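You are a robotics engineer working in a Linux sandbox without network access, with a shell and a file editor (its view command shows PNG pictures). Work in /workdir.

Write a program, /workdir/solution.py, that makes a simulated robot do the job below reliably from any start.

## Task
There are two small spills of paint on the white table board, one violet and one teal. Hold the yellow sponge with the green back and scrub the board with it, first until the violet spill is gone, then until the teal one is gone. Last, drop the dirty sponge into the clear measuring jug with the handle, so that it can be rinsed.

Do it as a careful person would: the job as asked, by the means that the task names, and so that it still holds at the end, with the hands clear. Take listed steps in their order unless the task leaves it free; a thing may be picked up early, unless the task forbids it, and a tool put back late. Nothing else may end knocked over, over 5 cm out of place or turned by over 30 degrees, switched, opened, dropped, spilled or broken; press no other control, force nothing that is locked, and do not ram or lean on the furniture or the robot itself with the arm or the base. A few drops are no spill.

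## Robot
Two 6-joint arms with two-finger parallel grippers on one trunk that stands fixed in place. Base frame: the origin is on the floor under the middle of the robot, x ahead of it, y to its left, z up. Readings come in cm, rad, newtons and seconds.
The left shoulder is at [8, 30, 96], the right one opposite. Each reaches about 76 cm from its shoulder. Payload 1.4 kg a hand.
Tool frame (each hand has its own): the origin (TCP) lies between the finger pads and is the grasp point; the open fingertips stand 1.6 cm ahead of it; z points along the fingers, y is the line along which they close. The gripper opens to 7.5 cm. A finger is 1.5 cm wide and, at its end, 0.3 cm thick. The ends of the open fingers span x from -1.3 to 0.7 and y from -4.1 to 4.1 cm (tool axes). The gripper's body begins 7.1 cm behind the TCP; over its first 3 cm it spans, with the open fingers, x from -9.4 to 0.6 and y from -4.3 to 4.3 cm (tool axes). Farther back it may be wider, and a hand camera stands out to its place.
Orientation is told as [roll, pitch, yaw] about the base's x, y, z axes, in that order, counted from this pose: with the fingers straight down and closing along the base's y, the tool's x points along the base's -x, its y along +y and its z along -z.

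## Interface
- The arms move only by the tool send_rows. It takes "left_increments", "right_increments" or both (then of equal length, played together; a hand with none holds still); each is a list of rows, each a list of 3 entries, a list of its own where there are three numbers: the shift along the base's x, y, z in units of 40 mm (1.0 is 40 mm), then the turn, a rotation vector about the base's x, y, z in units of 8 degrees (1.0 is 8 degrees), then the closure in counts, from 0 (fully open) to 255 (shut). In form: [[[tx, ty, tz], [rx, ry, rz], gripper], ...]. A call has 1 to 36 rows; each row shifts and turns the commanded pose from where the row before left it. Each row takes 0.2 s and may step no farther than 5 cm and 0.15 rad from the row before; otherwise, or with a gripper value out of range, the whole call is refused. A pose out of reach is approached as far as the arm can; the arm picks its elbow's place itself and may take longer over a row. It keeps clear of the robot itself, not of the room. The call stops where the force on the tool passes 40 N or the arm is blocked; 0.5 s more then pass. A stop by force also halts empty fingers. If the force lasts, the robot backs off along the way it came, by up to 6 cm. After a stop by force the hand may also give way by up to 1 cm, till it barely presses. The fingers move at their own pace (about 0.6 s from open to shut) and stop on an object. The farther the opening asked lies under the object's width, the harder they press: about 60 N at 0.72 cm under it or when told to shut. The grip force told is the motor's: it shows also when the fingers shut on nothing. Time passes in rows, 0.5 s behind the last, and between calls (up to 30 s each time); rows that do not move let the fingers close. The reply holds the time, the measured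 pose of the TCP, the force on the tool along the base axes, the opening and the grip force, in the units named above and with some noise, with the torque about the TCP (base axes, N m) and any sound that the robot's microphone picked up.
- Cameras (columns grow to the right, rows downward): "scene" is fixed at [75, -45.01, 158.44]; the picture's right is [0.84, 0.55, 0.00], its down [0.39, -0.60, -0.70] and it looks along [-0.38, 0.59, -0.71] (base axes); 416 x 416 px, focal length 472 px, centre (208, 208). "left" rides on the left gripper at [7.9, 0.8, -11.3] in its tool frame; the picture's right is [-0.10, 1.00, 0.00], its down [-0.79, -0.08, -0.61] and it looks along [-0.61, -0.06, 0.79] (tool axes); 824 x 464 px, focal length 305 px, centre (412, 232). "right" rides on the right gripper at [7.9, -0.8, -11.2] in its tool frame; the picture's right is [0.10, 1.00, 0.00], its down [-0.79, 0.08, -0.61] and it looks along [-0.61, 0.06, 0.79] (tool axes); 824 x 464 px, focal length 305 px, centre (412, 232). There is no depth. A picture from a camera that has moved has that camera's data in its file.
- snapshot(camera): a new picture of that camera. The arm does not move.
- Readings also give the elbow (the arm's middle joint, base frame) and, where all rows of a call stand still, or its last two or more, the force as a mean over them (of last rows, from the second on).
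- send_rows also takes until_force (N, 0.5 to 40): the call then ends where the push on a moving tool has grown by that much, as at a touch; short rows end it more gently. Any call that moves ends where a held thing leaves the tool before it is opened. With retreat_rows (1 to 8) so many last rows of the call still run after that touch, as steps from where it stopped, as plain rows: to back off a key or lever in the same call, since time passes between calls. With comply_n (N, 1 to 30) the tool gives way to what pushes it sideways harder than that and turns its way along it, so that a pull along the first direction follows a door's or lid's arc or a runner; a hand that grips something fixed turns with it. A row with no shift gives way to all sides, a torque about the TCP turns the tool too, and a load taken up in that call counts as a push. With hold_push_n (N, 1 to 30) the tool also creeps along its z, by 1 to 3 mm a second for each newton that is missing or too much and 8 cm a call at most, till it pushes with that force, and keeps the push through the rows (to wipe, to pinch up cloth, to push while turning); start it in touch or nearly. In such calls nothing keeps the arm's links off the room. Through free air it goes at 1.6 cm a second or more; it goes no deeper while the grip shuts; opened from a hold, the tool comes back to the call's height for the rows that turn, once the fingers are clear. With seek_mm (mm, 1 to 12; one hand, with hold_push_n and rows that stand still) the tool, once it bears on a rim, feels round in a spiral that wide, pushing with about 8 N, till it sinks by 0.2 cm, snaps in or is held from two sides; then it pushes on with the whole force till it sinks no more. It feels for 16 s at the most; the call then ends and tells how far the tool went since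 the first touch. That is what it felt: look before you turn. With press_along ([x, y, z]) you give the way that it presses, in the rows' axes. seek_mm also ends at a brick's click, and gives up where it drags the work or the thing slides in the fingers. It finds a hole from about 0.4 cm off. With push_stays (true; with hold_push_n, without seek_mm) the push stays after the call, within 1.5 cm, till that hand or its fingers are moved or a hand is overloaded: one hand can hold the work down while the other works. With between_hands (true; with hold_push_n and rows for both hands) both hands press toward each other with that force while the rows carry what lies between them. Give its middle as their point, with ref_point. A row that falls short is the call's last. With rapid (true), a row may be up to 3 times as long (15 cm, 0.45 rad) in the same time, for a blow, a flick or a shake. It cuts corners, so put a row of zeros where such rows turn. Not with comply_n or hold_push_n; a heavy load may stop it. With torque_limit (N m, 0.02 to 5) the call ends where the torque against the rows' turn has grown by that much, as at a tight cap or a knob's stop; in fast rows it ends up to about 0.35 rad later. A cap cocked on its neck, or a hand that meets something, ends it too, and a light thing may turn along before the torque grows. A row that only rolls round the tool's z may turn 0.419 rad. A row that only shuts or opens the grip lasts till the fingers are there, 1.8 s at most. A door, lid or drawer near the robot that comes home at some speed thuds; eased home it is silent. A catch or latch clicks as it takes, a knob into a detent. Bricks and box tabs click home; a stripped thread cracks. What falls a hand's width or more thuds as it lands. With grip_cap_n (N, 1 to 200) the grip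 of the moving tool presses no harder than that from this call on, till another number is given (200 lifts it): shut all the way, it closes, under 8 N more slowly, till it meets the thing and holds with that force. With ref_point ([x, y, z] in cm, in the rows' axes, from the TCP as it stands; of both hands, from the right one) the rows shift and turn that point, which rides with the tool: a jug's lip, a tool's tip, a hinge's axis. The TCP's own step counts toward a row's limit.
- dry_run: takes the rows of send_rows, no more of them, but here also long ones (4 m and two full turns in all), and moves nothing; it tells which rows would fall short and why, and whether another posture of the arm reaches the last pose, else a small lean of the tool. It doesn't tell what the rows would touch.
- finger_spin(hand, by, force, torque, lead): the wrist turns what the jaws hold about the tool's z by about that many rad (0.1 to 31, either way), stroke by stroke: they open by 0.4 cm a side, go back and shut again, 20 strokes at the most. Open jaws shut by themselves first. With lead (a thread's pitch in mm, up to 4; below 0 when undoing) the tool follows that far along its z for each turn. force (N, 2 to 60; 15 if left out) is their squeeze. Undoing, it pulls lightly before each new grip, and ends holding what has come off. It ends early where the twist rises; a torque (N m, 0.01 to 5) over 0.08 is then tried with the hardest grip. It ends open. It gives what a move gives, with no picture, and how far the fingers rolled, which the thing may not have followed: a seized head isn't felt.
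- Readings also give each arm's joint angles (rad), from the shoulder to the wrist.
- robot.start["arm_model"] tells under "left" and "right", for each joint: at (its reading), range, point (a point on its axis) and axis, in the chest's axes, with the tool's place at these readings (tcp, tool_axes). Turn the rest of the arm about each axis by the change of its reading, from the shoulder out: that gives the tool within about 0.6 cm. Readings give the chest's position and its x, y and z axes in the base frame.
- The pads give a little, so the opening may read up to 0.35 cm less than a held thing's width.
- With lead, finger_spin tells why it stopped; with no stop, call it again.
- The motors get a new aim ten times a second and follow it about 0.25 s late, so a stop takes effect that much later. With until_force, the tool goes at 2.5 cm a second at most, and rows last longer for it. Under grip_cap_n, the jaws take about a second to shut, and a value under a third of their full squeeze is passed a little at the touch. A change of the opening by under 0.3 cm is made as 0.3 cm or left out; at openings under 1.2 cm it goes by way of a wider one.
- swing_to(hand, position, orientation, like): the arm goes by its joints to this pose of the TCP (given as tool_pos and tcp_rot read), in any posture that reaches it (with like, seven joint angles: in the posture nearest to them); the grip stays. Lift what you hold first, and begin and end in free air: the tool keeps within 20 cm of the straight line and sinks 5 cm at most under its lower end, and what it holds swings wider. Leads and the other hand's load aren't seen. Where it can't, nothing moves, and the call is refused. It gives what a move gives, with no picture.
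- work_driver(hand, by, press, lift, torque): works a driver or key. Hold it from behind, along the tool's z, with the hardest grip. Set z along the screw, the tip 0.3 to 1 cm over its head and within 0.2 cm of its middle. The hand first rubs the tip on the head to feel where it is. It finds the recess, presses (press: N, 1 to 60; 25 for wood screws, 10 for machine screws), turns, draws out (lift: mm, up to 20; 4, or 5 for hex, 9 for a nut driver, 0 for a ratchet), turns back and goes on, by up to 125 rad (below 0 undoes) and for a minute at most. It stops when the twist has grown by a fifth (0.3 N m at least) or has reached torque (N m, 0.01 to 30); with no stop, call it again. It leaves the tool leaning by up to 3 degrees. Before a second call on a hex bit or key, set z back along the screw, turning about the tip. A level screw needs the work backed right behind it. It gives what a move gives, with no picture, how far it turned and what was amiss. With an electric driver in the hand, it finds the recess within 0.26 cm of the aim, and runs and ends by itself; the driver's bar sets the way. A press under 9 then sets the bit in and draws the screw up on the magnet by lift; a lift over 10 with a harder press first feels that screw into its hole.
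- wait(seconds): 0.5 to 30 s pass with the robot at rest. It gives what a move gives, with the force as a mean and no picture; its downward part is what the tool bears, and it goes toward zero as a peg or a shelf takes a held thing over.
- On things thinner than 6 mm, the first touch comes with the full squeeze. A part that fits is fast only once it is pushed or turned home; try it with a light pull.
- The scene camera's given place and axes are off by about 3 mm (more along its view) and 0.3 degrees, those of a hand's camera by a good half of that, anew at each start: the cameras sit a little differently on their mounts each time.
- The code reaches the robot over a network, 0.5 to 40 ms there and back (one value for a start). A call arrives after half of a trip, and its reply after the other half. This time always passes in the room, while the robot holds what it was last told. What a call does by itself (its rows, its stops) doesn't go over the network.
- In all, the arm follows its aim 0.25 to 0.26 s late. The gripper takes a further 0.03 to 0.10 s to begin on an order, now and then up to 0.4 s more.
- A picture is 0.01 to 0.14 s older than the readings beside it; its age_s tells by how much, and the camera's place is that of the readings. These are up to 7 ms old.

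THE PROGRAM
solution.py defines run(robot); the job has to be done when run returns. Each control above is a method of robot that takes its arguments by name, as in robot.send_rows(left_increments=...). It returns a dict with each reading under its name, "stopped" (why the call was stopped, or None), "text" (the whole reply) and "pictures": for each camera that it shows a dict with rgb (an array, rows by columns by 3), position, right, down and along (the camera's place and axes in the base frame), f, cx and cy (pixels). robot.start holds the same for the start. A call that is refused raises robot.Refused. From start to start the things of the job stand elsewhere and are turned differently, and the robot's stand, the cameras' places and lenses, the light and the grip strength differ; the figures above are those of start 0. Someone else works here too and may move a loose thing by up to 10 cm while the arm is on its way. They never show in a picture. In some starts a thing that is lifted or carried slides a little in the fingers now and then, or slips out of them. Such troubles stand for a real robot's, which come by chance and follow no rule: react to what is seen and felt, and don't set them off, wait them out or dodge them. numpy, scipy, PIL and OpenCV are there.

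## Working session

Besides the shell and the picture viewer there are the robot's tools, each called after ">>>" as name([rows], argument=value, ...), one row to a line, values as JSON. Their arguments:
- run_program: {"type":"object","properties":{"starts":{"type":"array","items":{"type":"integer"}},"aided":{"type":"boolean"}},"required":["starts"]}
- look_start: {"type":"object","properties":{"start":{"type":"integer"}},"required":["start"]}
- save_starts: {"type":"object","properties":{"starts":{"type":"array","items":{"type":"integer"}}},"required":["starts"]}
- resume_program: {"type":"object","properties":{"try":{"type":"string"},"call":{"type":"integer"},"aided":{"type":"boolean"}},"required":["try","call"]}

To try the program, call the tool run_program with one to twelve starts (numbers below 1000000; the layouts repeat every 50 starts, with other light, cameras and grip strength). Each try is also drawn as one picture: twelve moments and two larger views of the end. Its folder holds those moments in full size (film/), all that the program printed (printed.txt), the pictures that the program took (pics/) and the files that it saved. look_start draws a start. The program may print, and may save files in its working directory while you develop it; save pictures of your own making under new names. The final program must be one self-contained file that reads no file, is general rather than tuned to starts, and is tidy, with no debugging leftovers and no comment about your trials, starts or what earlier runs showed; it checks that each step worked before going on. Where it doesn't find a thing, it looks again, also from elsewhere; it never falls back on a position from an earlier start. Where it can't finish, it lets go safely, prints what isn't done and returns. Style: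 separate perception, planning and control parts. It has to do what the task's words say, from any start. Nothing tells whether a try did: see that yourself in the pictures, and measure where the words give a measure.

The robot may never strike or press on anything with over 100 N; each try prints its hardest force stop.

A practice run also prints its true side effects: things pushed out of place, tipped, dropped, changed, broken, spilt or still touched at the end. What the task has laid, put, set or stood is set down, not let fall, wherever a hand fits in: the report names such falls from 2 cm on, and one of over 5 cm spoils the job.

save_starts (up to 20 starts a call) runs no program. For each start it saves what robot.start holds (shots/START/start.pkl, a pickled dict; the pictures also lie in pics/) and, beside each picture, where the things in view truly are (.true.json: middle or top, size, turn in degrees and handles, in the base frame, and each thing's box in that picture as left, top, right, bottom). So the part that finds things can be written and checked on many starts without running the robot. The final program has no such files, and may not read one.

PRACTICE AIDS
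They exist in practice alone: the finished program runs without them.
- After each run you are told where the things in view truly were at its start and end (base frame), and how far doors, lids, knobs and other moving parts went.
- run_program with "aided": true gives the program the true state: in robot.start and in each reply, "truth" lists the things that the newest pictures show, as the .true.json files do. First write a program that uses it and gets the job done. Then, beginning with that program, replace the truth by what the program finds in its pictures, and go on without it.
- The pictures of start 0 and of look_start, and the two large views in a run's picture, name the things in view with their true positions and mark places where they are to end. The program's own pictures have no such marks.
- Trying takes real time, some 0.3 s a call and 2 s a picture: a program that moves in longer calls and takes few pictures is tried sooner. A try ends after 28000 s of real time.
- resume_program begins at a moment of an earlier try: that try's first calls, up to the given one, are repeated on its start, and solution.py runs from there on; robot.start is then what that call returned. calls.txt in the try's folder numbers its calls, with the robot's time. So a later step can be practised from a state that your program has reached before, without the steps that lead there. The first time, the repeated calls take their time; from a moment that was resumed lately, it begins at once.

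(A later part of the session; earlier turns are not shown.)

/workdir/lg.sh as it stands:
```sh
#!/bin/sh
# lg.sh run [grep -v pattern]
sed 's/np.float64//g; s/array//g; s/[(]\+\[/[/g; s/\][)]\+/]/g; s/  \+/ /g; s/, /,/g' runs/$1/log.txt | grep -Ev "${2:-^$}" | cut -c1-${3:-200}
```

>>> run_program(starts=[604,727,725,720,713,722,804,827,809,816], aided=true)

```text
start 604: the program ran to its end; ended at 295 s after 165 calls; force stops 0; side effects: none; picture: runs/030_start604/film.png
truly, at the start (base frame, cm): sponge middle [47.6, -8.8, 77.6]; measuring jug middle [47.2, 12.9, 83.2], turned -118.0 degrees; paper towel middle [68.8, 34.0, 76.0], its own corners [[49.1, 32.5, 76.1], [70.3, 14.4, 76.0], [88.4, 35.6, 76.0], [67.2, 53.7, 76.1]], 100% lying open; spirit level middle [70.4, -15.9, 78.6], turned -45.0 degrees; cream grip mat middle [30.3, 61.4, 76.2], turned -35.0 degrees; paint tray middle [26.5, 61.9, 81.1], turned to 0.0 degrees (shut 0.0, open 360.0); dial middle [78.5, 10.6, 80.8], turned to 0.0 degrees (shut 0.0, open 355.0); timer middle [78.5, 10.6, 77.7], turned -45.0 degrees
truly, at the end (base frame, cm): sponge middle [48.2, 14.4, 80.8]; measuring jug middle [47.3, 12.9, 83.2], turned -118.0 degrees; wet bloom painting middle [31.5, 63.5, 83.6], turned -70.0 degrees; paint tray middle [26.5, 61.9, 81.1], turned to 0.0 degrees (shut 0.0, open 360.0); cream grip mat middle [30.3, 61.4, 76.2], turned -35.0 degrees
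truly, parts that move: paint tray turns from 0 (shut) to 360 (open) degrees: 0 at the start, 0 to 0 on the way, 0 at the end; dial turns from 0 (shut) to 355 (open) degrees: 0 at the start, 0 to 0 on the way, 0 at the end; gas knob of the torch turns from 0 (shut) to 90 (open) degrees: 0 at the start, 0 to 0 on the way, 0 at the end; igniter of the torch slides from 0 (shut) to 4 (open) mm: -0 at the start, -0 to -0 on the way, -0 at the end
Setback: injected setback
Both spills are gone and the sponge is in the jug.

start 727: the program ran to its end; ended at 436 s after 242 calls; force stops 0; side effects: none; picture: runs/030_start727/film.png
truly, at the start (base frame, cm): sponge middle [24.2, -38.4, 77.6]; measuring jug middle [47.9, -16.3, 83.2], turned -22.0 degrees; spirit level middle [43.5, -56.0, 78.6], turned -90.0 degrees; paint tray middle [67.5, 30.0, 81.1], turned to 0.0 degrees (shut 0.0, open 360.0); turntable middle [67.2, 29.9, 77.9], turned -90.0 degrees; dial middle [68.0, -43.0, 80.8], turned to 0.0 degrees (shut 0.0, open 355.0); cream grip mat middle [69.8, 27.0, 76.2], turned -80.0 degrees; wet bloom painting middle [72.2, 27.7, 83.6], turned -115.0 degrees; timer middle [68.0, -43.0, 77.7], turned -90.0 degrees; flat brush middle [54.0, -63.0, 76.8], turned -90.0 degrees; magenta-tipped stir stick middle [56.5, 63.5, 76.1], turned -4.0 degrees; paper towel middle [77.7, -19.6, 76.0], its own corners [[62.7, -6.7, 76.1], [64.9, -34.6, 76.0], [92.7, -32.4, 76.0], [90.5, -4.6, 76.1]], 100% lying open; violet-tipped stir stick middle [57.0, 66.5, 76.1], turned 2.0 degrees; black-tipped stir stick middle [56.0, 69.7, 76.1], turned -1.0 degrees
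truly, at the end (base frame, cm): sponge middle [46.5, -16.7, 81.1]; measuring jug middle [47.9, -16.3, 83.2], turned -22.0 degrees; spirit level middle [43.5, -56.0, 78.6], turned -90.0 degrees
truly, parts that move: paint tray turns from 0 (shut) to 360 (open) degrees: 0 at the start, 0 to 0 on the way, 0 at the end; dial turns from 0 (shut) to 355 (open) degrees: 0 at the start, 0 to 0 on the way, 0 at the end; medium pump slides from 0 (shut) to 13 (open) mm: -0 at the start, -0 to -0 on the way, -0 at the end; gas knob of the torch turns from 0 (shut) to 90 (open) degrees: 0 at the start, 0 to 0 on the way, 0 at the end
Setback: injected setback
Both spills are gone and the sponge is in the jug.

start 725: the program ran to its end; ended at 276 s after 171 calls; force stops 0; side effects: none; picture: runs/030_start725/film.png
truly, at the start (base frame, cm): sponge middle [30.8, -4.0, 77.6]; measuring jug middle [62.9, 17.2, 83.2], turned -118.0 degrees; spirit level middle [53.5, -21.0, 78.6], turned -90.0 degrees; cup of varnish middle [52.0, -48.0, 79.6], turned -90.0 degrees; flat brush middle [64.0, -28.0, 76.8], turned -90.0 degrees; jug of pouring medium middle [72.0, -46.0, 83.3], turned -90.0 degrees; blower switch middle [82.0, -26.9, 81.4], slid to 0.0 (shut 0.0, open 1.4); paint blower middle [80.5, -24.1, 78.5], turned -62.0 degrees; dial middle [78.0, -8.0, 80.8], turned to 0.0 degrees (shut 0.0, open 355.0)
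truly, at the end (base frame, cm): sponge middle [63.9, 18.5, 80.9]; measuring jug middle [62.9, 17.2, 83.2], turned -118.0 degrees; cup of varnish middle [52.0, -48.0, 79.6], turned -90.0 degrees; spirit level middle [53.5, -21.0, 78.6], turned -90.0 degrees; medium pump middle [70.1, -46.0, 93.9], slid to -0.0 (shut 0.0, open 1.3)
truly, parts that move: blower switch slides from 0 (shut) to 14 (open) mm: 0 at the start, 0 to 0 on the way, 0 at the end; dial turns from 0 (shut) to 355 (open) degrees: 0 at the start, 0 to 0 on the way, 0 at the end; medium pump slides from 0 (shut) to 13 (open) mm: -0 at the start, -0 to -0 on the way, -0 at the end; gas knob of the torch turns from 0 (shut) to 90 (open) degrees: 0 at the start, 0 to 0 on the way, 0 at the end; igniter of the torch slides from 0 (shut) to 4 (open) mm: -0 at the start, -0 to -0 on the way, -0 at the end
Setback: the left arm does not get to its pose
Both spills are gone and the sponge is in the jug.

start 720: the program ran to its end; ended at 334 s after 193 calls; force stops 0; side effects: none; picture: runs/030_start720/film.png
truly, at the start (base frame, cm): sponge middle [30.1, -1.9, 77.6]; measuring jug middle [56.7, 17.7, 83.2], turned -111.0 degrees; spirit level middle [53.5, -21.0, 78.6], turned -90.0 degrees; cup of varnish middle [52.0, -48.0, 79.6], turned -90.0 degrees; flat brush middle [64.0, -28.0, 76.8], turned -90.0 degrees; jug of pouring medium middle [72.0, -46.0, 83.3], turned -90.0 degrees; paint blower middle [80.5, -24.1, 78.5], turned -62.0 degrees; dial middle [78.0, -8.0, 80.8], turned to 0.0 degrees (shut 0.0, open 355.0)
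truly, at the end (base frame, cm): sponge middle [57.7, 19.4, 81.1]; measuring jug middle [56.7, 17.7, 83.2], turned -111.0 degrees; cup of varnish middle [52.0, -48.0, 79.6], turned -90.0 degrees; spirit level middle [53.5, -21.0, 78.6], turned -90.0 degrees; medium pump middle [70.1, -46.0, 93.9], slid to -0.0 (shut 0.0, open 1.3)
truly, parts that move: dial turns from 0 (shut) to 355 (open) degrees: 0 at the start, 0 to 0 on the way, 0 at the end; medium pump slides from 0 (shut) to 13 (open) mm: -0 at the start, -0 to -0 on the way, -0 at the end; blower switch slides from 0 (shut) to 14 (open) mm: 0 at the start, 0 to 0 on the way, 0 at the end; gas knob of the torch turns from 0 (shut) to 90 (open) degrees: 0 at the start, 0 to 0 on the way, 0 at the end; igniter of the torch slides from 0 (shut) to 4 (open) mm: -0 at the start, -0 to -0 on the way, -0 at the end
Both spills are gone and the sponge is in the jug.

start 713: the program ran to its end; ended at 217 s after 138 calls; force stops 0; side effects: none; picture: runs/030_start713/film.png
truly, at the start (base frame, cm): sponge middle [45.6, -8.6, 77.6]; measuring jug middle [50.3, 20.4, 83.2], turned -136.0 degrees; paper towel middle [68.8, 41.1, 76.0], its own corners [[49.1, 39.6, 76.1], [70.3, 21.4, 76.0], [88.4, 42.7, 76.0], [67.2, 60.8, 76.1]], 100% lying open; spirit level middle [70.4, -8.8, 78.6], turned -45.0 degrees; cream grip mat middle [30.3, 68.5, 76.2], turned -35.0 degrees; paint tray middle [26.5, 69.0, 81.1], turned to 0.0 degrees (shut 0.0, open 360.0); dial middle [78.5, 17.7, 80.8], turned to 0.0 degrees (shut 0.0, open 355.0); timer middle [78.5, 17.7, 77.7], turned -45.0 degrees
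truly, at the end (base frame, cm): sponge middle [51.1, 21.1, 81.1]; measuring jug middle [50.3, 20.4, 83.2], turned -136.0 degrees; wet bloom painting middle [31.5, 70.6, 83.6], turned -70.0 degrees; paint tray middle [26.5, 69.0, 81.1], turned to 0.0 degrees (shut 0.0, open 360.0); cream grip mat middle [30.3, 68.5, 76.2], turned -35.0 degrees
truly, parts that move: paint tray turns from 0 (shut) to 360 (open) degrees: 0 at the start, 0 to 0 on the way, 0 at the end; dial turns from 0 (shut) to 355 (open) degrees: 0 at the start, 0 to 0 on the way, 0 at the end; medium pump slides from 0 (shut) to 13 (open) mm: -0 at the start, -0 to -0 on the way, -0 at the end; gas knob of the torch turns from 0 (shut) to 90 (open) degrees: 0 at the start, 0 to 0 on the way, 0 at the end; igniter of the torch slides from 0 (shut) to 4 (open) mm: -0 at the start, -0 to -0 on the way, -0 at the end
Setback: the sponge is not where it was
Both spills are gone and the sponge is in the jug.

start 722: the program ran to its end; ended at 287 s after 168 calls; force stops 0; side effects: none; picture: runs/030_start722/film.png
truly, at the start (base frame, cm): sponge middle [48.7, -17.3, 77.6]; measuring jug middle [49.0, 9.2, 83.2], turned 127.0 degrees; wet bloom painting middle [35.0, 60.0, 83.6], turned -70.0 degrees; paint tray middle [30.0, 58.4, 81.1], turned to 0.0 degrees (shut 0.0, open 360.0); cream grip mat middle [33.8, 57.9, 76.2], turned -35.0 degrees; paper towel middle [72.3, 30.5, 76.0], its own corners [[52.6, 29.0, 76.1], [73.9, 10.8, 76.0], [92.0, 32.1, 76.0], [70.8, 50.2, 76.1]], 100% lying open; spirit level middle [73.9, -19.4, 78.6], turned -45.0 degrees
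truly, at the end (base frame, cm): sponge middle [50.1, 8.2, 80.8]; measuring jug middle [49.0, 9.2, 83.2], turned 127.0 degrees; wet bloom painting middle [35.0, 60.0, 83.6], turned -70.0 degrees; paint tray middle [30.0, 58.4, 81.1], turned to 0.0 degrees (shut 0.0, open 360.0); turntable middle [29.9, 58.1, 77.9], turned -45.0 degrees; cream grip mat middle [33.8, 57.9, 76.2], turned -35.0 degrees
truly, parts that move: paint tray turns from 0 (shut) to 360 (open) degrees: 0 at the start, 0 to 0 on the way, 0 at the end; dial turns from 0 (shut) to 355 (open) degrees: 0 at the start, 0 to 0 on the way, 0 at the end; medium pump slides from 0 (shut) to 13 (open) mm: -0 at the start, -0 to -0 on the way, -0 at the end; gas knob of the torch turns from 0 (shut) to 90 (open) degrees: 0 at the start, 0 to 0 on the way, 0 at the end; igniter of the torch slides from 0 (shut) to 4 (open) mm: -0 at the start, -0 to -0 on the way, -0 at the end
Setback: injected setback
Both spills are gone and the sponge is in the jug.

start 804: the program ran to its end; ended at 292 s after 170 calls; force stops 0; side effects: none; picture: runs/030_start804/film.png
truly, at the start (base frame, cm): sponge middle [47.6, -8.8, 77.6]; measuring jug middle [47.2, 12.9, 83.2], turned -118.0 degrees; paper towel middle [68.8, 34.0, 76.0], its own corners [[49.1, 32.5, 76.1], [70.3, 14.4, 76.0], [88.4, 35.6, 76.0], [67.2, 53.7, 76.1]], 100% lying open; spirit level middle [70.4, -15.9, 78.6], turned -45.0 degrees; cream grip mat middle [30.3, 61.4, 76.2], turned -35.0 degrees; paint tray middle [26.5, 61.9, 81.1], turned to 0.0 degrees (shut 0.0, open 360.0); dial middle [78.5, 10.6, 80.8], turned to 0.0 degrees (shut 0.0, open 355.0); timer middle [78.5, 10.6, 77.7], turned -45.0 degrees
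truly, at the end (base frame, cm): sponge middle [48.3, 14.7, 81.0]; measuring jug middle [47.3, 12.9, 83.2], turned -118.0 degrees; wet bloom painting middle [31.5, 63.5, 83.6], turned -70.0 degrees; paint tray middle [26.5, 61.9, 81.1], turned to 0.0 degrees (shut 0.0, open 360.0); cream grip mat middle [30.3, 61.4, 76.2], turned -35.0 degrees
truly, parts that move: paint tray turns from 0 (shut) to 360 (open) degrees: 0 at the start, 0 to 0 on the way, 0 at the end; dial turns from 0 (shut) to 355 (open) degrees: 0 at the start, 0 to 0 on the way, 0 at the end; gas knob of the torch turns from 0 (shut) to 90 (open) degrees: 0 at the start, 0 to 0 on the way, 0 at the end; igniter of the torch slides from 0 (shut) to 4 (open) mm: -0 at the start, -0 to -0 on the way, -0 at the end
Setback: injected setback
Both spills are gone and the sponge is in the jug.

start 827: the program ran to its end; ended at 289 s after 182 calls; force stops 0; side effects: none; picture: runs/030_start827/film.png
truly, at the start (base frame, cm): sponge middle [24.2, -38.4, 77.6]; measuring jug middle [47.9, -16.3, 83.2], turned -22.0 degrees; spirit level middle [43.5, -56.0, 78.6], turned -90.0 degrees; paint tray middle [67.5, 30.0, 81.1], turned to 0.0 degrees (shut 0.0, open 360.0); turntable middle [67.2, 29.9, 77.9], turned -90.0 degrees; cream grip mat middle [69.8, 27.0, 76.2], turned -80.0 degrees; wet bloom painting middle [72.2, 27.7, 83.6], turned -115.0 degrees; flat brush middle [54.0, -63.0, 76.8], turned -90.0 degrees; magenta-tipped stir stick middle [56.5, 63.5, 76.1], turned -4.0 degrees; paper towel middle [77.7, -19.6, 76.0], its own corners [[62.7, -6.7, 76.1], [64.9, -34.6, 76.0], [92.7, -32.4, 76.0], [90.5, -4.6, 76.1]], 100% lying open; violet-tipped stir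 stick middle [57.0, 66.5, 76.1], turned 2.0 degrees; black-tipped stir stick middle [56.0, 69.7, 76.1], turned -1.0 degrees
truly, at the end (base frame, cm): sponge middle [47.1, -15.9, 81.1]; measuring jug middle [47.9, -16.3, 83.2], turned -22.0 degrees; spirit level middle [43.5, -56.0, 78.6], turned -90.0 degrees; flat brush middle [54.0, -63.0, 76.8], turned -90.0 degrees
truly, parts that move: paint tray turns from 0 (shut) to 360 (open) degrees: 0 at the start, 0 to 0 on the way, 0 at the end; dial turns from 0 (shut) to 355 (open) degrees: 0 at the start, 0 to 0 on the way, 0 at the end; blower switch slides from 0 (shut) to 14 (open) mm: 0 at the start, 0 to 0 on the way, 0 at the end; gas knob of the torch turns from 0 (shut) to 90 (open) degrees: 0 at the start, 0 to 0 on the way, 0 at the end
Setback: the sponge is not properly in the hand
Both spills are gone and the sponge is in the jug.

start 809: the program ran to its end; ended at 345 s after 226 calls; force stops 0; side effects: none; picture: runs/030_start809/film.png
truly, at the start (base frame, cm): sponge middle [47.2, -10.3, 77.6]; measuring jug middle [70.9, 15.6, 83.2], turned 136.0 degrees; paint tray middle [37.1, 65.5, 81.1], turned to 0.0 degrees (shut 0.0, open 360.0); cream grip mat middle [40.9, 65.0, 76.2], turned -35.0 degrees; paper towel middle [79.4, 37.6, 76.0], its own corners [[59.7, 36.0, 76.1], [80.9, 17.9, 76.0], [99.0, 39.1, 76.0], [77.8, 57.2, 76.1]], 100% lying open
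truly, at the end (base frame, cm): sponge middle [72.4, 14.2, 81.1]; measuring jug middle [70.9, 15.6, 83.2], turned 136.0 degrees; paint tray middle [37.1, 65.5, 81.1], turned to 0.0 degrees (shut 0.0, open 360.0); wet bloom painting middle [42.1, 67.0, 83.6], turned -70.0 degrees; turntable middle [37.0, 65.1, 77.9], turned -45.0 degrees; cream grip mat middle [40.9, 65.0, 76.2], turned -35.0 degrees
truly, parts that move: paint tray turns from 0 (shut) to 360 (open) degrees: 0 at the start, 0 to 0 on the way, 0 at the end; dial turns from 0 (shut) to 355 (open) degrees: 0 at the start, 0 to 0 on the way, 0 at the end; medium pump slides from 0 (shut) to 13 (open) mm: -0 at the start, -0 to -0 on the way, -0 at the end; gas knob of the torch turns from 0 (shut) to 90 (open) degrees: 0 at the start, 0 to 0 on the way, 0 at the end; spray cleaner trigger turns from 0 (shut) to 20 (open) degrees: -0 at the start, -0 to -0 on the way, -0 at the end; igniter of the torch slides from 0 (shut) to 4 (open) mm: -0 at the start, -0 to -0 on the way, -0 at the end
Setback: the right arm does not get to its pose
Setback: this hold does not reach the jug
Both spills are gone and the sponge is in the jug.

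start 816: the program ran to its end; ended at 278 s after 181 calls; force stops 0; side effects: none; picture: runs/030_start816/film.png
truly, at the start (base frame, cm): sponge middle [51.1, -2.8, 77.6]; measuring jug middle [49.5, 17.5, 83.2], turned -45.0 degrees; paper towel middle [68.8, 41.1, 76.0], its own corners [[49.1, 39.6, 76.1], [70.3, 21.4, 76.0], [88.4, 42.7, 76.0], [67.2, 60.8, 76.1]], 100% lying open; spirit level middle [70.4, -8.8, 78.6], turned -45.0 degrees; dial middle [78.5, 17.7, 80.8], turned to 0.0 degrees (shut 0.0, open 355.0); cream grip mat middle [30.3, 68.5, 76.2], turned -35.0 degrees; paint tray middle [26.5, 69.0, 81.1], turned to 0.0 degrees (shut 0.0, open 360.0); timer middle [78.5, 17.7, 77.7], turned -45.0 degrees
truly, at the end (base frame, cm): sponge middle [48.7, 18.7, 80.9]; measuring jug middle [49.6, 17.5, 83.2], turned -45.0 degrees; wet bloom painting middle [31.5, 70.6, 83.6], turned -70.0 degrees; paint tray middle [26.5, 69.0, 81.1], turned to 0.0 degrees (shut 0.0, open 360.0); cream grip mat middle [30.3, 68.5, 76.2], turned -35.0 degrees
truly, parts that move: dial turns from 0 (shut) to 355 (open) degrees: 0 at the start, 0 to 0 on the way, 0 at the end; paint tray turns from 0 (shut) to 360 (open) degrees: 0 at the start, 0 to 0 on the way, 0 at the end; blower switch slides from 0 (shut) to 14 (open) mm: 0 at the start, 0 to 0 on the way, 0 at the end; medium pump slides from 0 (shut) to 13 (open) mm: -0 at the start, -0 to -0 on the way, -0 at the end; gas knob of the torch turns from 0 (shut) to 90 (open) degrees: 0 at the start, 0 to 0 on the way, 0 at the end; igniter of the torch slides from 0 (shut) to 4 (open) mm: -0 at the start, -0 to -0 on the way, -0 at the end
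Setback: the right arm does not get to its pose
Both spills are gone and the sponge is in the jug.
```

```bash
cd /workdir; for r in 725 809 816; do echo "=== $r"; ./lg.sh 030_start$r 'calib|track none| jug |park|survey' 170 | grep -B5 -A4 'get to its pose'; done; for r in 604 727 720 722; do echo "=== $r"; ./lg.sh 030_start$r | grep -E 'FAULT|TURN|SETBACK|SHORT|remains|release|choose|down' | cut -c1-130; done
```

```text
=== 725
 76.0 51 SHORT 9 the arm can: row 7 (row 7: joint 4 at its end (1 is at the shoulder); short by 0.7 cm and 0.0 rad)
 78.7 51 TURNED [46. 25. -2.] [45. 24. -0.]
 78.7 51 TURN -100 2229.9
 86.9 53 SHORT 6 the arm can: row 4 (row 4: joint 4 at its end (1 is at the shoulder); short by 0.8 cm and 0.0 rad)
 88.2 54 SHORT 4 the arm can: row 2 (row 2: joint 4 at its end (1 is at the shoulder); short by 1.2 cm and 0.0 rad)
 89.4 54 SETBACK in advance the left arm does not get to its pose
106.3 63 down [ 0.47 -0.32 -0.06] F [-0.3,-1.6,3.6] [-55. 24. -0.]
108.0 64 release left [30.57 -4.36 78.25] [-55. 24. 0.]
114.9 69 choose left 1.0 [30.64 -4.76 78.4 ] [-54. 24. -0.] shift None clutter 13.0
131.9 84 closed in err in tool [-0.11 -0.02 0.02] seen-plan [-0.03 0.15 0.07] seen-true [-0.49 -0.3 0.07]
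=== 809
 68.6 46 hold 3.32 7.8 held [0.51 0. 1.29] seen [0.65 0.14 1.64] pitch 35 ag 0.89 22_right est-true [ 0.62 -0.53 0.09] tcp [ 60.88 -13.56 88.13] [67. 37. -0.]
 68.6 48 FAULT turn
 68.6 48 TURN 100 3068.0
 68.6 49 SHORT 14 the arm can: row 12 (row 12: joint 4 at its end (1 is at the shoulder); short by 0.3 cm and 0.052 rad)
 72.3 50 SHORT 3 the arm can: row 1 (row 1: joint 4 at its end (1 is at the shoulder); short by 1.1 cm and 0.07 rad)
 73.2 50 SETBACK in advance the right arm does not get to its pose
 91.3 59 down [ 0.47 0.29 -0.11] F [-0.4,-0.4,5.8] [25. 36. 0.]
 93.0 60 release right [ 47.33 -10.71 78.11] [25. 36. -0.]
 99.3 65 choose right 56.9 [ 47.93 -10.47 78.4 ] [26. 36. -0.] shift None clutter 20.2
121.7 86 closed in err in tool [-0.38 -0. -0.06] seen-plan [-0.31 -0.17 0.13] seen-true [ 0.12 -0.63 0.13]
=== 816
 92.8 64 hold 3.08 9.6 held [0.36 0. 1.33] seen [0.35 0.2 1.82] pitch 21 ag 0.87 25_right est-true [ 0.13 -0.63 -0.06] tcp [47.42 -7.09 88.01] [54. 23. -0.]
 92.8 66 FAULT turn
 92.8 66 TURN 100 2577.7
 92.8 67 SHORT 14 the arm can: row 13 (row 13: joint 4 at its end (1 is at the shoulder); short by 2.5 cm and 0.0 rad)
 96.6 68 SHORT 13 the arm can: row 12 (row 12: joint 4 at its end (1 is at the shoulder); short by 2.0 cm and 0.0 rad)
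 99.7 68 SETBACK in advance the right arm does not get to its pose
112.2 77 down [-0.01 0.05 -0.13] F [-0.9,-0.6,3.6] [30. 24. -0.]
114.1 78 release right [50.71 -3.69 78.05] [31. 24. -0.]
121.0 83 choose right 0.3 [51.21 -3.68 78.4 ] [30. 24. 0.] shift None clutter 2.9
135.2 96 closed in err in tool [ 0.03 -0.33 0.14] seen-plan [-0.12 -0.28 0.04] seen-true [-0.01 -1.06 0.04]
=== 604
 43.1 26 choose right 2.8 [47.14 -8.91 78.4 ] [84. 30. 0.] shift None clutter 2.4
 66.3 47 FAULT turn
 66.3 47 TURN 100 1444.2
 66.3 48 SHORT 11 the arm can: row 10 (row 10: joint 4 at its end (1 is at the shoulder); short by 1.9 cm and 0.0 rad)
 69.7 48 TURNED [118. 31. -2.] [118. 30. -0.]
 69.7 48 TURN -100 1451.1
 77.7 50 SHORT 5 the arm can: row 4 (row 4: joint 4 at its end (1 is at the shoulder); short by 1.1 cm and 0.0 rad)
 79.1 50 TURNED [-83. 29. 1.] [-82. 30. -0.]
 79.1 50 TURN 100 1444.2
 87.1 52 SHORT 5 the arm can: row 4 (row 4: joint 4 at its end (1 is at the shoulder); short by 1.2 cm and 0.0 rad)
 88.5 52 TURNED [118. 30. -2.] [118. 30. -0.]
 88.5 52 SETBACK in advance injected setback
123.1 60 down [ 0.34 0.23 -0.05] F [-1.7,-1.3,4.8] [27. 30. -0.]
125.5 61 release right [47.24 -8.8 79.05] [27. 31. -0.]
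132.2 66 choose right 2.8 [47.73 -8.53 78.4 ] [27. 30. 0.] shift None clutter 5.3
166.0 96 down [ 0.48 0.53 -0.52] F [-1.6,-1.2,9.7] [43. 30. -0.]
210.8 111 remains violet [] insight 1.00 ['22_right','23_scene','39_right','40_scene']
229.2 131 down [ 0.74 0.2 -0.82] F [-1.6,0.0,8.1] [ 9. 30. 0.]
273.9 146 remains teal [] insight 1.00 ['42_right','43_scene','48_right','49_scene']
287.1 160 release right [47.08 13.84 93.86] [-112. 89. 135.]
=== 727
 11.2 9 SHORT 4 the arm can: row 2 (row 2: joint 4 at its end (1 is at the shoulder); short by 2.0 cm and 0.017 rad)
 42.6 27 choose right 0.9 [ 24.38 -37.84 78.4 ] [-29. -3. 0.] shift None clutter 10.1
 63.5 48 FAULT turn
 63.5 48 TURN 100 0.0
 67.2 49 TURNED [66. -2. -1.] [66. -3. 0.]
 67.2 49 TURN -100 0.0
 74.6 50 TURNED [-133. -3. 0.] [-134. -3. 0.]
 74.6 50 TURN 100 0.0
 82.0 51 TURNED [65. -3. 0.] [66. -3. 0.]
 82.0 51 SETBACK in advance injected setback
103.1 60 down [-0.12 0.01 -0.36] F [0.3,1.1,9.0] [-23. -3. 0.]
105.9 61 release right [ 24.35 -37.8 79.08] [-23. -3. 0.]
111.0 66 choose right 2.8 [ 24.66 -37.94 78.4 ] [-22. 4. 5.] shift None clutter 13.0
143.6 96 down [ 0.25 -0.06 -0.75] F [-0.3,0.1,12.0] [109. 4. 0.]
190.4 111 remains violet [[ 27.89,-22.64],(0.47)),[ 28.48,-20.08],(0.41))] insight 1.00 ['22_right','23_scene','39_right','40_scen
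202.2 123 down [ 0.2 0.05 -0.55] F [-0.9,-0.6,8.5] [59. 4. 0.]
246.0 137 remains violet [[ 28.14,-21.15],(0.31))] insight 1.00 ['22_right','23_scene','45_right','46_scene']
258.6 150 down [ 0.06 -0.01 -0.76] F [-0.7,-0.4,11.9] [62. 4. 0.]
302.7 164 remains violet [] insight 1.00 ['22_right','23_scene','51_right','52_scene']
316.8 181 down [ 0.08 -0.09 -0.64] F [-0.5,0.7,10.2] [-42. 4. -0.]
360.4 195 remains teal [[ 29.1 ,-50.66],(0.33))] insight 1.00 ['54_right','55_scene','60_right','61_scene']
372.2 208 down [-0.02 0.01 -0.6 ] F [-0.9,1.7,9.0] [-42. 4. 0.]
416.7 223 remains teal [] insight 1.00 ['54_right','55_scene','66_right','67_scene']
430.3 237 release right [ 45.66 -16.16 94.45] [ 176. 90. -157.]
=== 720
 42.6 26 choose left 0.4 [30.05 -1.58 78.4 ] [-75. 24. -0.] shift None clutter 14.9
 71.0 50 FAULT slide
 85.6 66 down [ 0.47 -0.32 -1.19] F [-3.8,3.3,11.7] [-26. 24. 0.]
 85.6 66 FAULT fired slide 9 19
132.6 82 remains violet [[39.24,9.45],(0.76)),[41.69,16.26],(0.65))] insight 1.00 ['22_left','23_scene','28_left','29_scene']
146.1 96 down [ 0.34 -0.1 -0.74] F [-4.4,2.4,13.3] [-32. 27. 0.]
191.7 111 remains violet [[41.65,16.24],(0.63))] insight 1.00 ['22_left','23_scene','34_left','35_scene']
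207.7 127 down [ 0.69 -0.23 -0.78] F [-4.8,2.0,13.9] [-41. 27. -0.]
253.6 142 remains violet [] insight 1.00 ['22_left','23_scene','40_left','41_scene']
269.9 160 down [ 0.18 -0.44 -0.52] F [-1.4,2.1,5.5] [-54. 27. -0.]
314.5 175 remains teal [] insight 1.00 ['43_left','44_scene','49_left','50_scene']
327.8 188 release left [57.57 19.45 94.41] [-158. 90. 146.]
=== 722
 41.1 26 choose right 1.8 [ 49.34 -17.42 78.4 ] [-27. 24. 0.] shift None clutter 9.3
 66.9 49 FAULT turn
 66.9 49 TURN 100 2138.5
 66.9 50 SHORT 14 the arm can: row 12 (row 12: joint 4 at its end (1 is at the shoulder); short by 1.9 cm and 0.0 rad)
 70.6 51 SHORT 4 the arm can: row 2 (row 2: joint 4 at its end (1 is at the shoulder); short by 0.8 cm and 0.0 rad)
 71.8 51 TURNED [110. 24. -0.] [110. 24. 0.]
 71.8 51 TURN -100 2138.5
 79.8 53 SHORT 5 the arm can: row 4 (row 4: joint 4 at its end (1 is at the shoulder); short by 2.5 cm and 0.0 rad)
 81.3 53 TURNED [-91. 23. 1.] [-90. 24. 0.]
 81.3 53 TURN 100 2138.5
 89.3 55 SHORT 6 the arm can: row 5 (row 5: joint 4 at its end (1 is at the shoulder); short by 2.0 cm and 0.0 rad)
 90.8 55 TURNED [110. 24. -2.] [110. 24. 0.]
 90.8 55 SETBACK in advance injected setback
121.7 64 down [ 0.5 0.15 -0.06] F [-3.4,0.1,4.6] [16. 24. -0.]
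123.5 65 release right [ 49.25 -17.44 78.54] [16. 25. 0.]
129.5 70 choose right 1.8 [ 49.89 -17.03 78.4 ] [16. 24. -0.] shift None clutter 10.0
161.7 101 down [ 0.35 0.35 -0.48] F [-2.8,-2.8,9.8] [55. 24. -0.]
206.4 116 remains violet [] insight 1.00 ['22_right','23_scene','39_right','40_scene']
221.6 134 down [ 0.45 -0.04 -0.59] F [-2.4,1.4,5.6] [ 4. 24. 0.]
266.2 149 remains teal [] insight 1.00 ['42_right','43_scene','48_right','49_scene']
279.8 163 release right [50.42 7.41 93.65] [-148. 90. -172.]
```

```bash
cd /workdir && cat > t_fr.py <<'E'
import glob,re,numpy as np
R=[]
for f in sorted(glob.glob('runs/0[12][0-9]_*/log.txt')+glob.glob('runs/03*/log.txt')):
    if f<'runs/013': continue
    seen=set(); F=None; tcp=None; side='right'; cramp=0
    for l in open(f):
        l=l.replace('np.float64','').replace('array','')
        m=re.search(r' choose (\w+)',l)
        if m: side=m.group(1)
        m=re.search(r' hold .* tcp \[([^\]]*)\]',l)
        if m: tcp=np.array(m.group(1).split(),float)
        m=re.search(r' down .* F \[([^\]]*)\]',l)
        if m and tcp is not None: F=float(m.group(1).split(',')[2]); r=np.hypot(tcp[0]-8,tcp[1]-(30 if side=='left' else -30))
        m=re.search(r' spiral \[([^\]]*)\]',l)
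        if m: cramp=min(map(float,m.group(1).split()))<4.4
        m=re.search(r' remains (\w+) (\[\]|\[\()',l)
        if m and m.group(1) not in seen and F is not None: seen.add(m.group(1)); R.append((F,r,m.group(2)!='[]',cramp,f>'runs/027'))
R=np.array(R,float); print(len(R))
for lo,hi in ((-9,4),(4,6),(6,8),(8,10),(10,12),(12,40)):
    for c in (0,1):
        s=(R[:,0]>=lo)&(R[:,0]<hi)&(R[:,3]==c); print(lo,hi,'cramped' if c else 'free   ',s.sum(),int(R[s,2].sum()),end=' | ')
    print()
for lo,hi in ((0,25),(25,30),(30,38),(38,42),(42,46),(46,52),(52,70)):
    s=(R[:,1]>=lo)&(R[:,1]<hi)&(R[:,4]==1); print('r',lo,hi,s.sum(),np.sort(R[s,0]))
E
python3 t_fr.py
```

```text
171
-9 4 free    2 0 | -9 4 cramped 0 0 | 
4 6 free    11 0 | 4 6 cramped 18 1 | 
6 8 free    54 6 | 6 8 cramped 28 1 | 
8 10 free    16 2 | 8 10 cramped 14 3 | 
10 12 free    7 2 | 10 12 cramped 8 3 | 
12 40 free    7 5 | 12 40 cramped 6 5 | 
r 0 25 10 [ 5.3  6.4  7.7  7.9  8.6  9.6 10.5 12.  12.6 13.8]
r 25 30 10 [ 3.3  5.4  6.1  7.1  7.2  7.6  8.4 10.2 11.4 12.2]
r 30 38 6 [ 8.5  9.9  9.9 11.1 11.7 12.4]
r 38 42 8 [ 6.1  8.3  8.9  9.7  9.8 10.  10.7 10.8]
r 42 46 10 [5.6 7.2 8.  8.3 8.4 9.1 9.1 9.3 9.6 9.6]
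r 46 52 21 [5.2 5.6 5.9 5.9 6.  6.2 6.3 6.5 6.5 6.7 6.7 6.8 6.8 6.9 7.  7.3 7.3 7.4
 7.9 8.  8.1]
r 52 70 15 [4.2 4.3 5.1 5.1 5.5 5.5 5.6 5.7 5.8 5.9 6.  6.1 6.3 6.4 6.9]
```

```bash
cd /workdir && ls && cat build.sh && cat ed.py && wc -l src/*.py && grep -n "press_at\|PRESS" src/*.py
```

```text
build.sh
cal1.py
cal2.py
cal3.py
chk.py
dev_tail.py
devlib.py
ed.py
exp_base.py
faults.py
jug1.py
jug2.py
jug3.py
lg.sh
montage.py
mp.py
mq.py
ov.py
perc.py
perc_old.py
pics
pv.py
runs
shots
solution.py
spfit.py
src
src_009
src_013
src_020
start0
t1.py
t_bd.py
t_beam.py
t_body.py
t_cl.py
t_fr.py
t_hd.py
t_hd2.py
t_hd3.py
t_hd4.py
t_hd5.py
t_hd6.py
t_hd7.py
t_hd8.py
t_kin.py
t_lay.py
t_look.py
t_mv.py
t_perc.py
t_plan.py
t_rem.py
t_rt.py
t_rt2.py
t_seg.py
t_sp.py
t_stale.py
t_sv.py
t_tr.py
t_virt.py
tmp
#!/bin/sh
cd /workdir; cat src/*.py > perc.py
if [ "$1" = final ]; then cp perc.py solution.py; else cat perc.py dev_tail.py > solution.py; fi
python3 -c "import solution"; wc -l solution.py
def sub(path,pairs):
    s=open(path).read()
    for a,b in pairs:
        assert s.count(a)==1,(path,a,s.count(a)); s=s.replace(a,b)
    open(path,'w').write(s)
def between(path,a,b,new):
    s=open(path).read(); i=s.index(a); j=s.index(b,i) if b else len(s); open(path,'w').write(s[:i]+new+s[j:])
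A='src/a_head.py'; B='src/b_perception.py'; C='src/c_planning.py'; D='src/d_control.py'; T='dev_tail.py'
  146 src/a_head.py
  509 src/b_perception.py
  400 src/c_planning.py
  584 src/d_control.py
 1639 total
src/c_planning.py:14:PRESS = 1.5             # how far the soft arm is sent beyond what it presses on, at the most
src/c_planning.py:235:            aims = [tool] + [moved(tool, -UP * (PRESS + 1))] * pressing
src/d_control.py:69:    def press_at(self, tool):
src/d_control.py:71:        return np.clip(np.linalg.norm((tool[:3, 3] - self.kinematics.base)[:2]) / 30, 0.7, PRESS)
src/d_control.py:179:                lost = 0.0 if kept else self.press_at(start)
src/d_control.py:377:        arm.touch_down(plan.tool, arm.press_at(plan.tool))
src/d_control.py:479:        arm.touch_down(plan.tool, arm.press_at(plan.tool))
src/d_control.py:481:        self.rise(arm, HOVER + PRESS)
```

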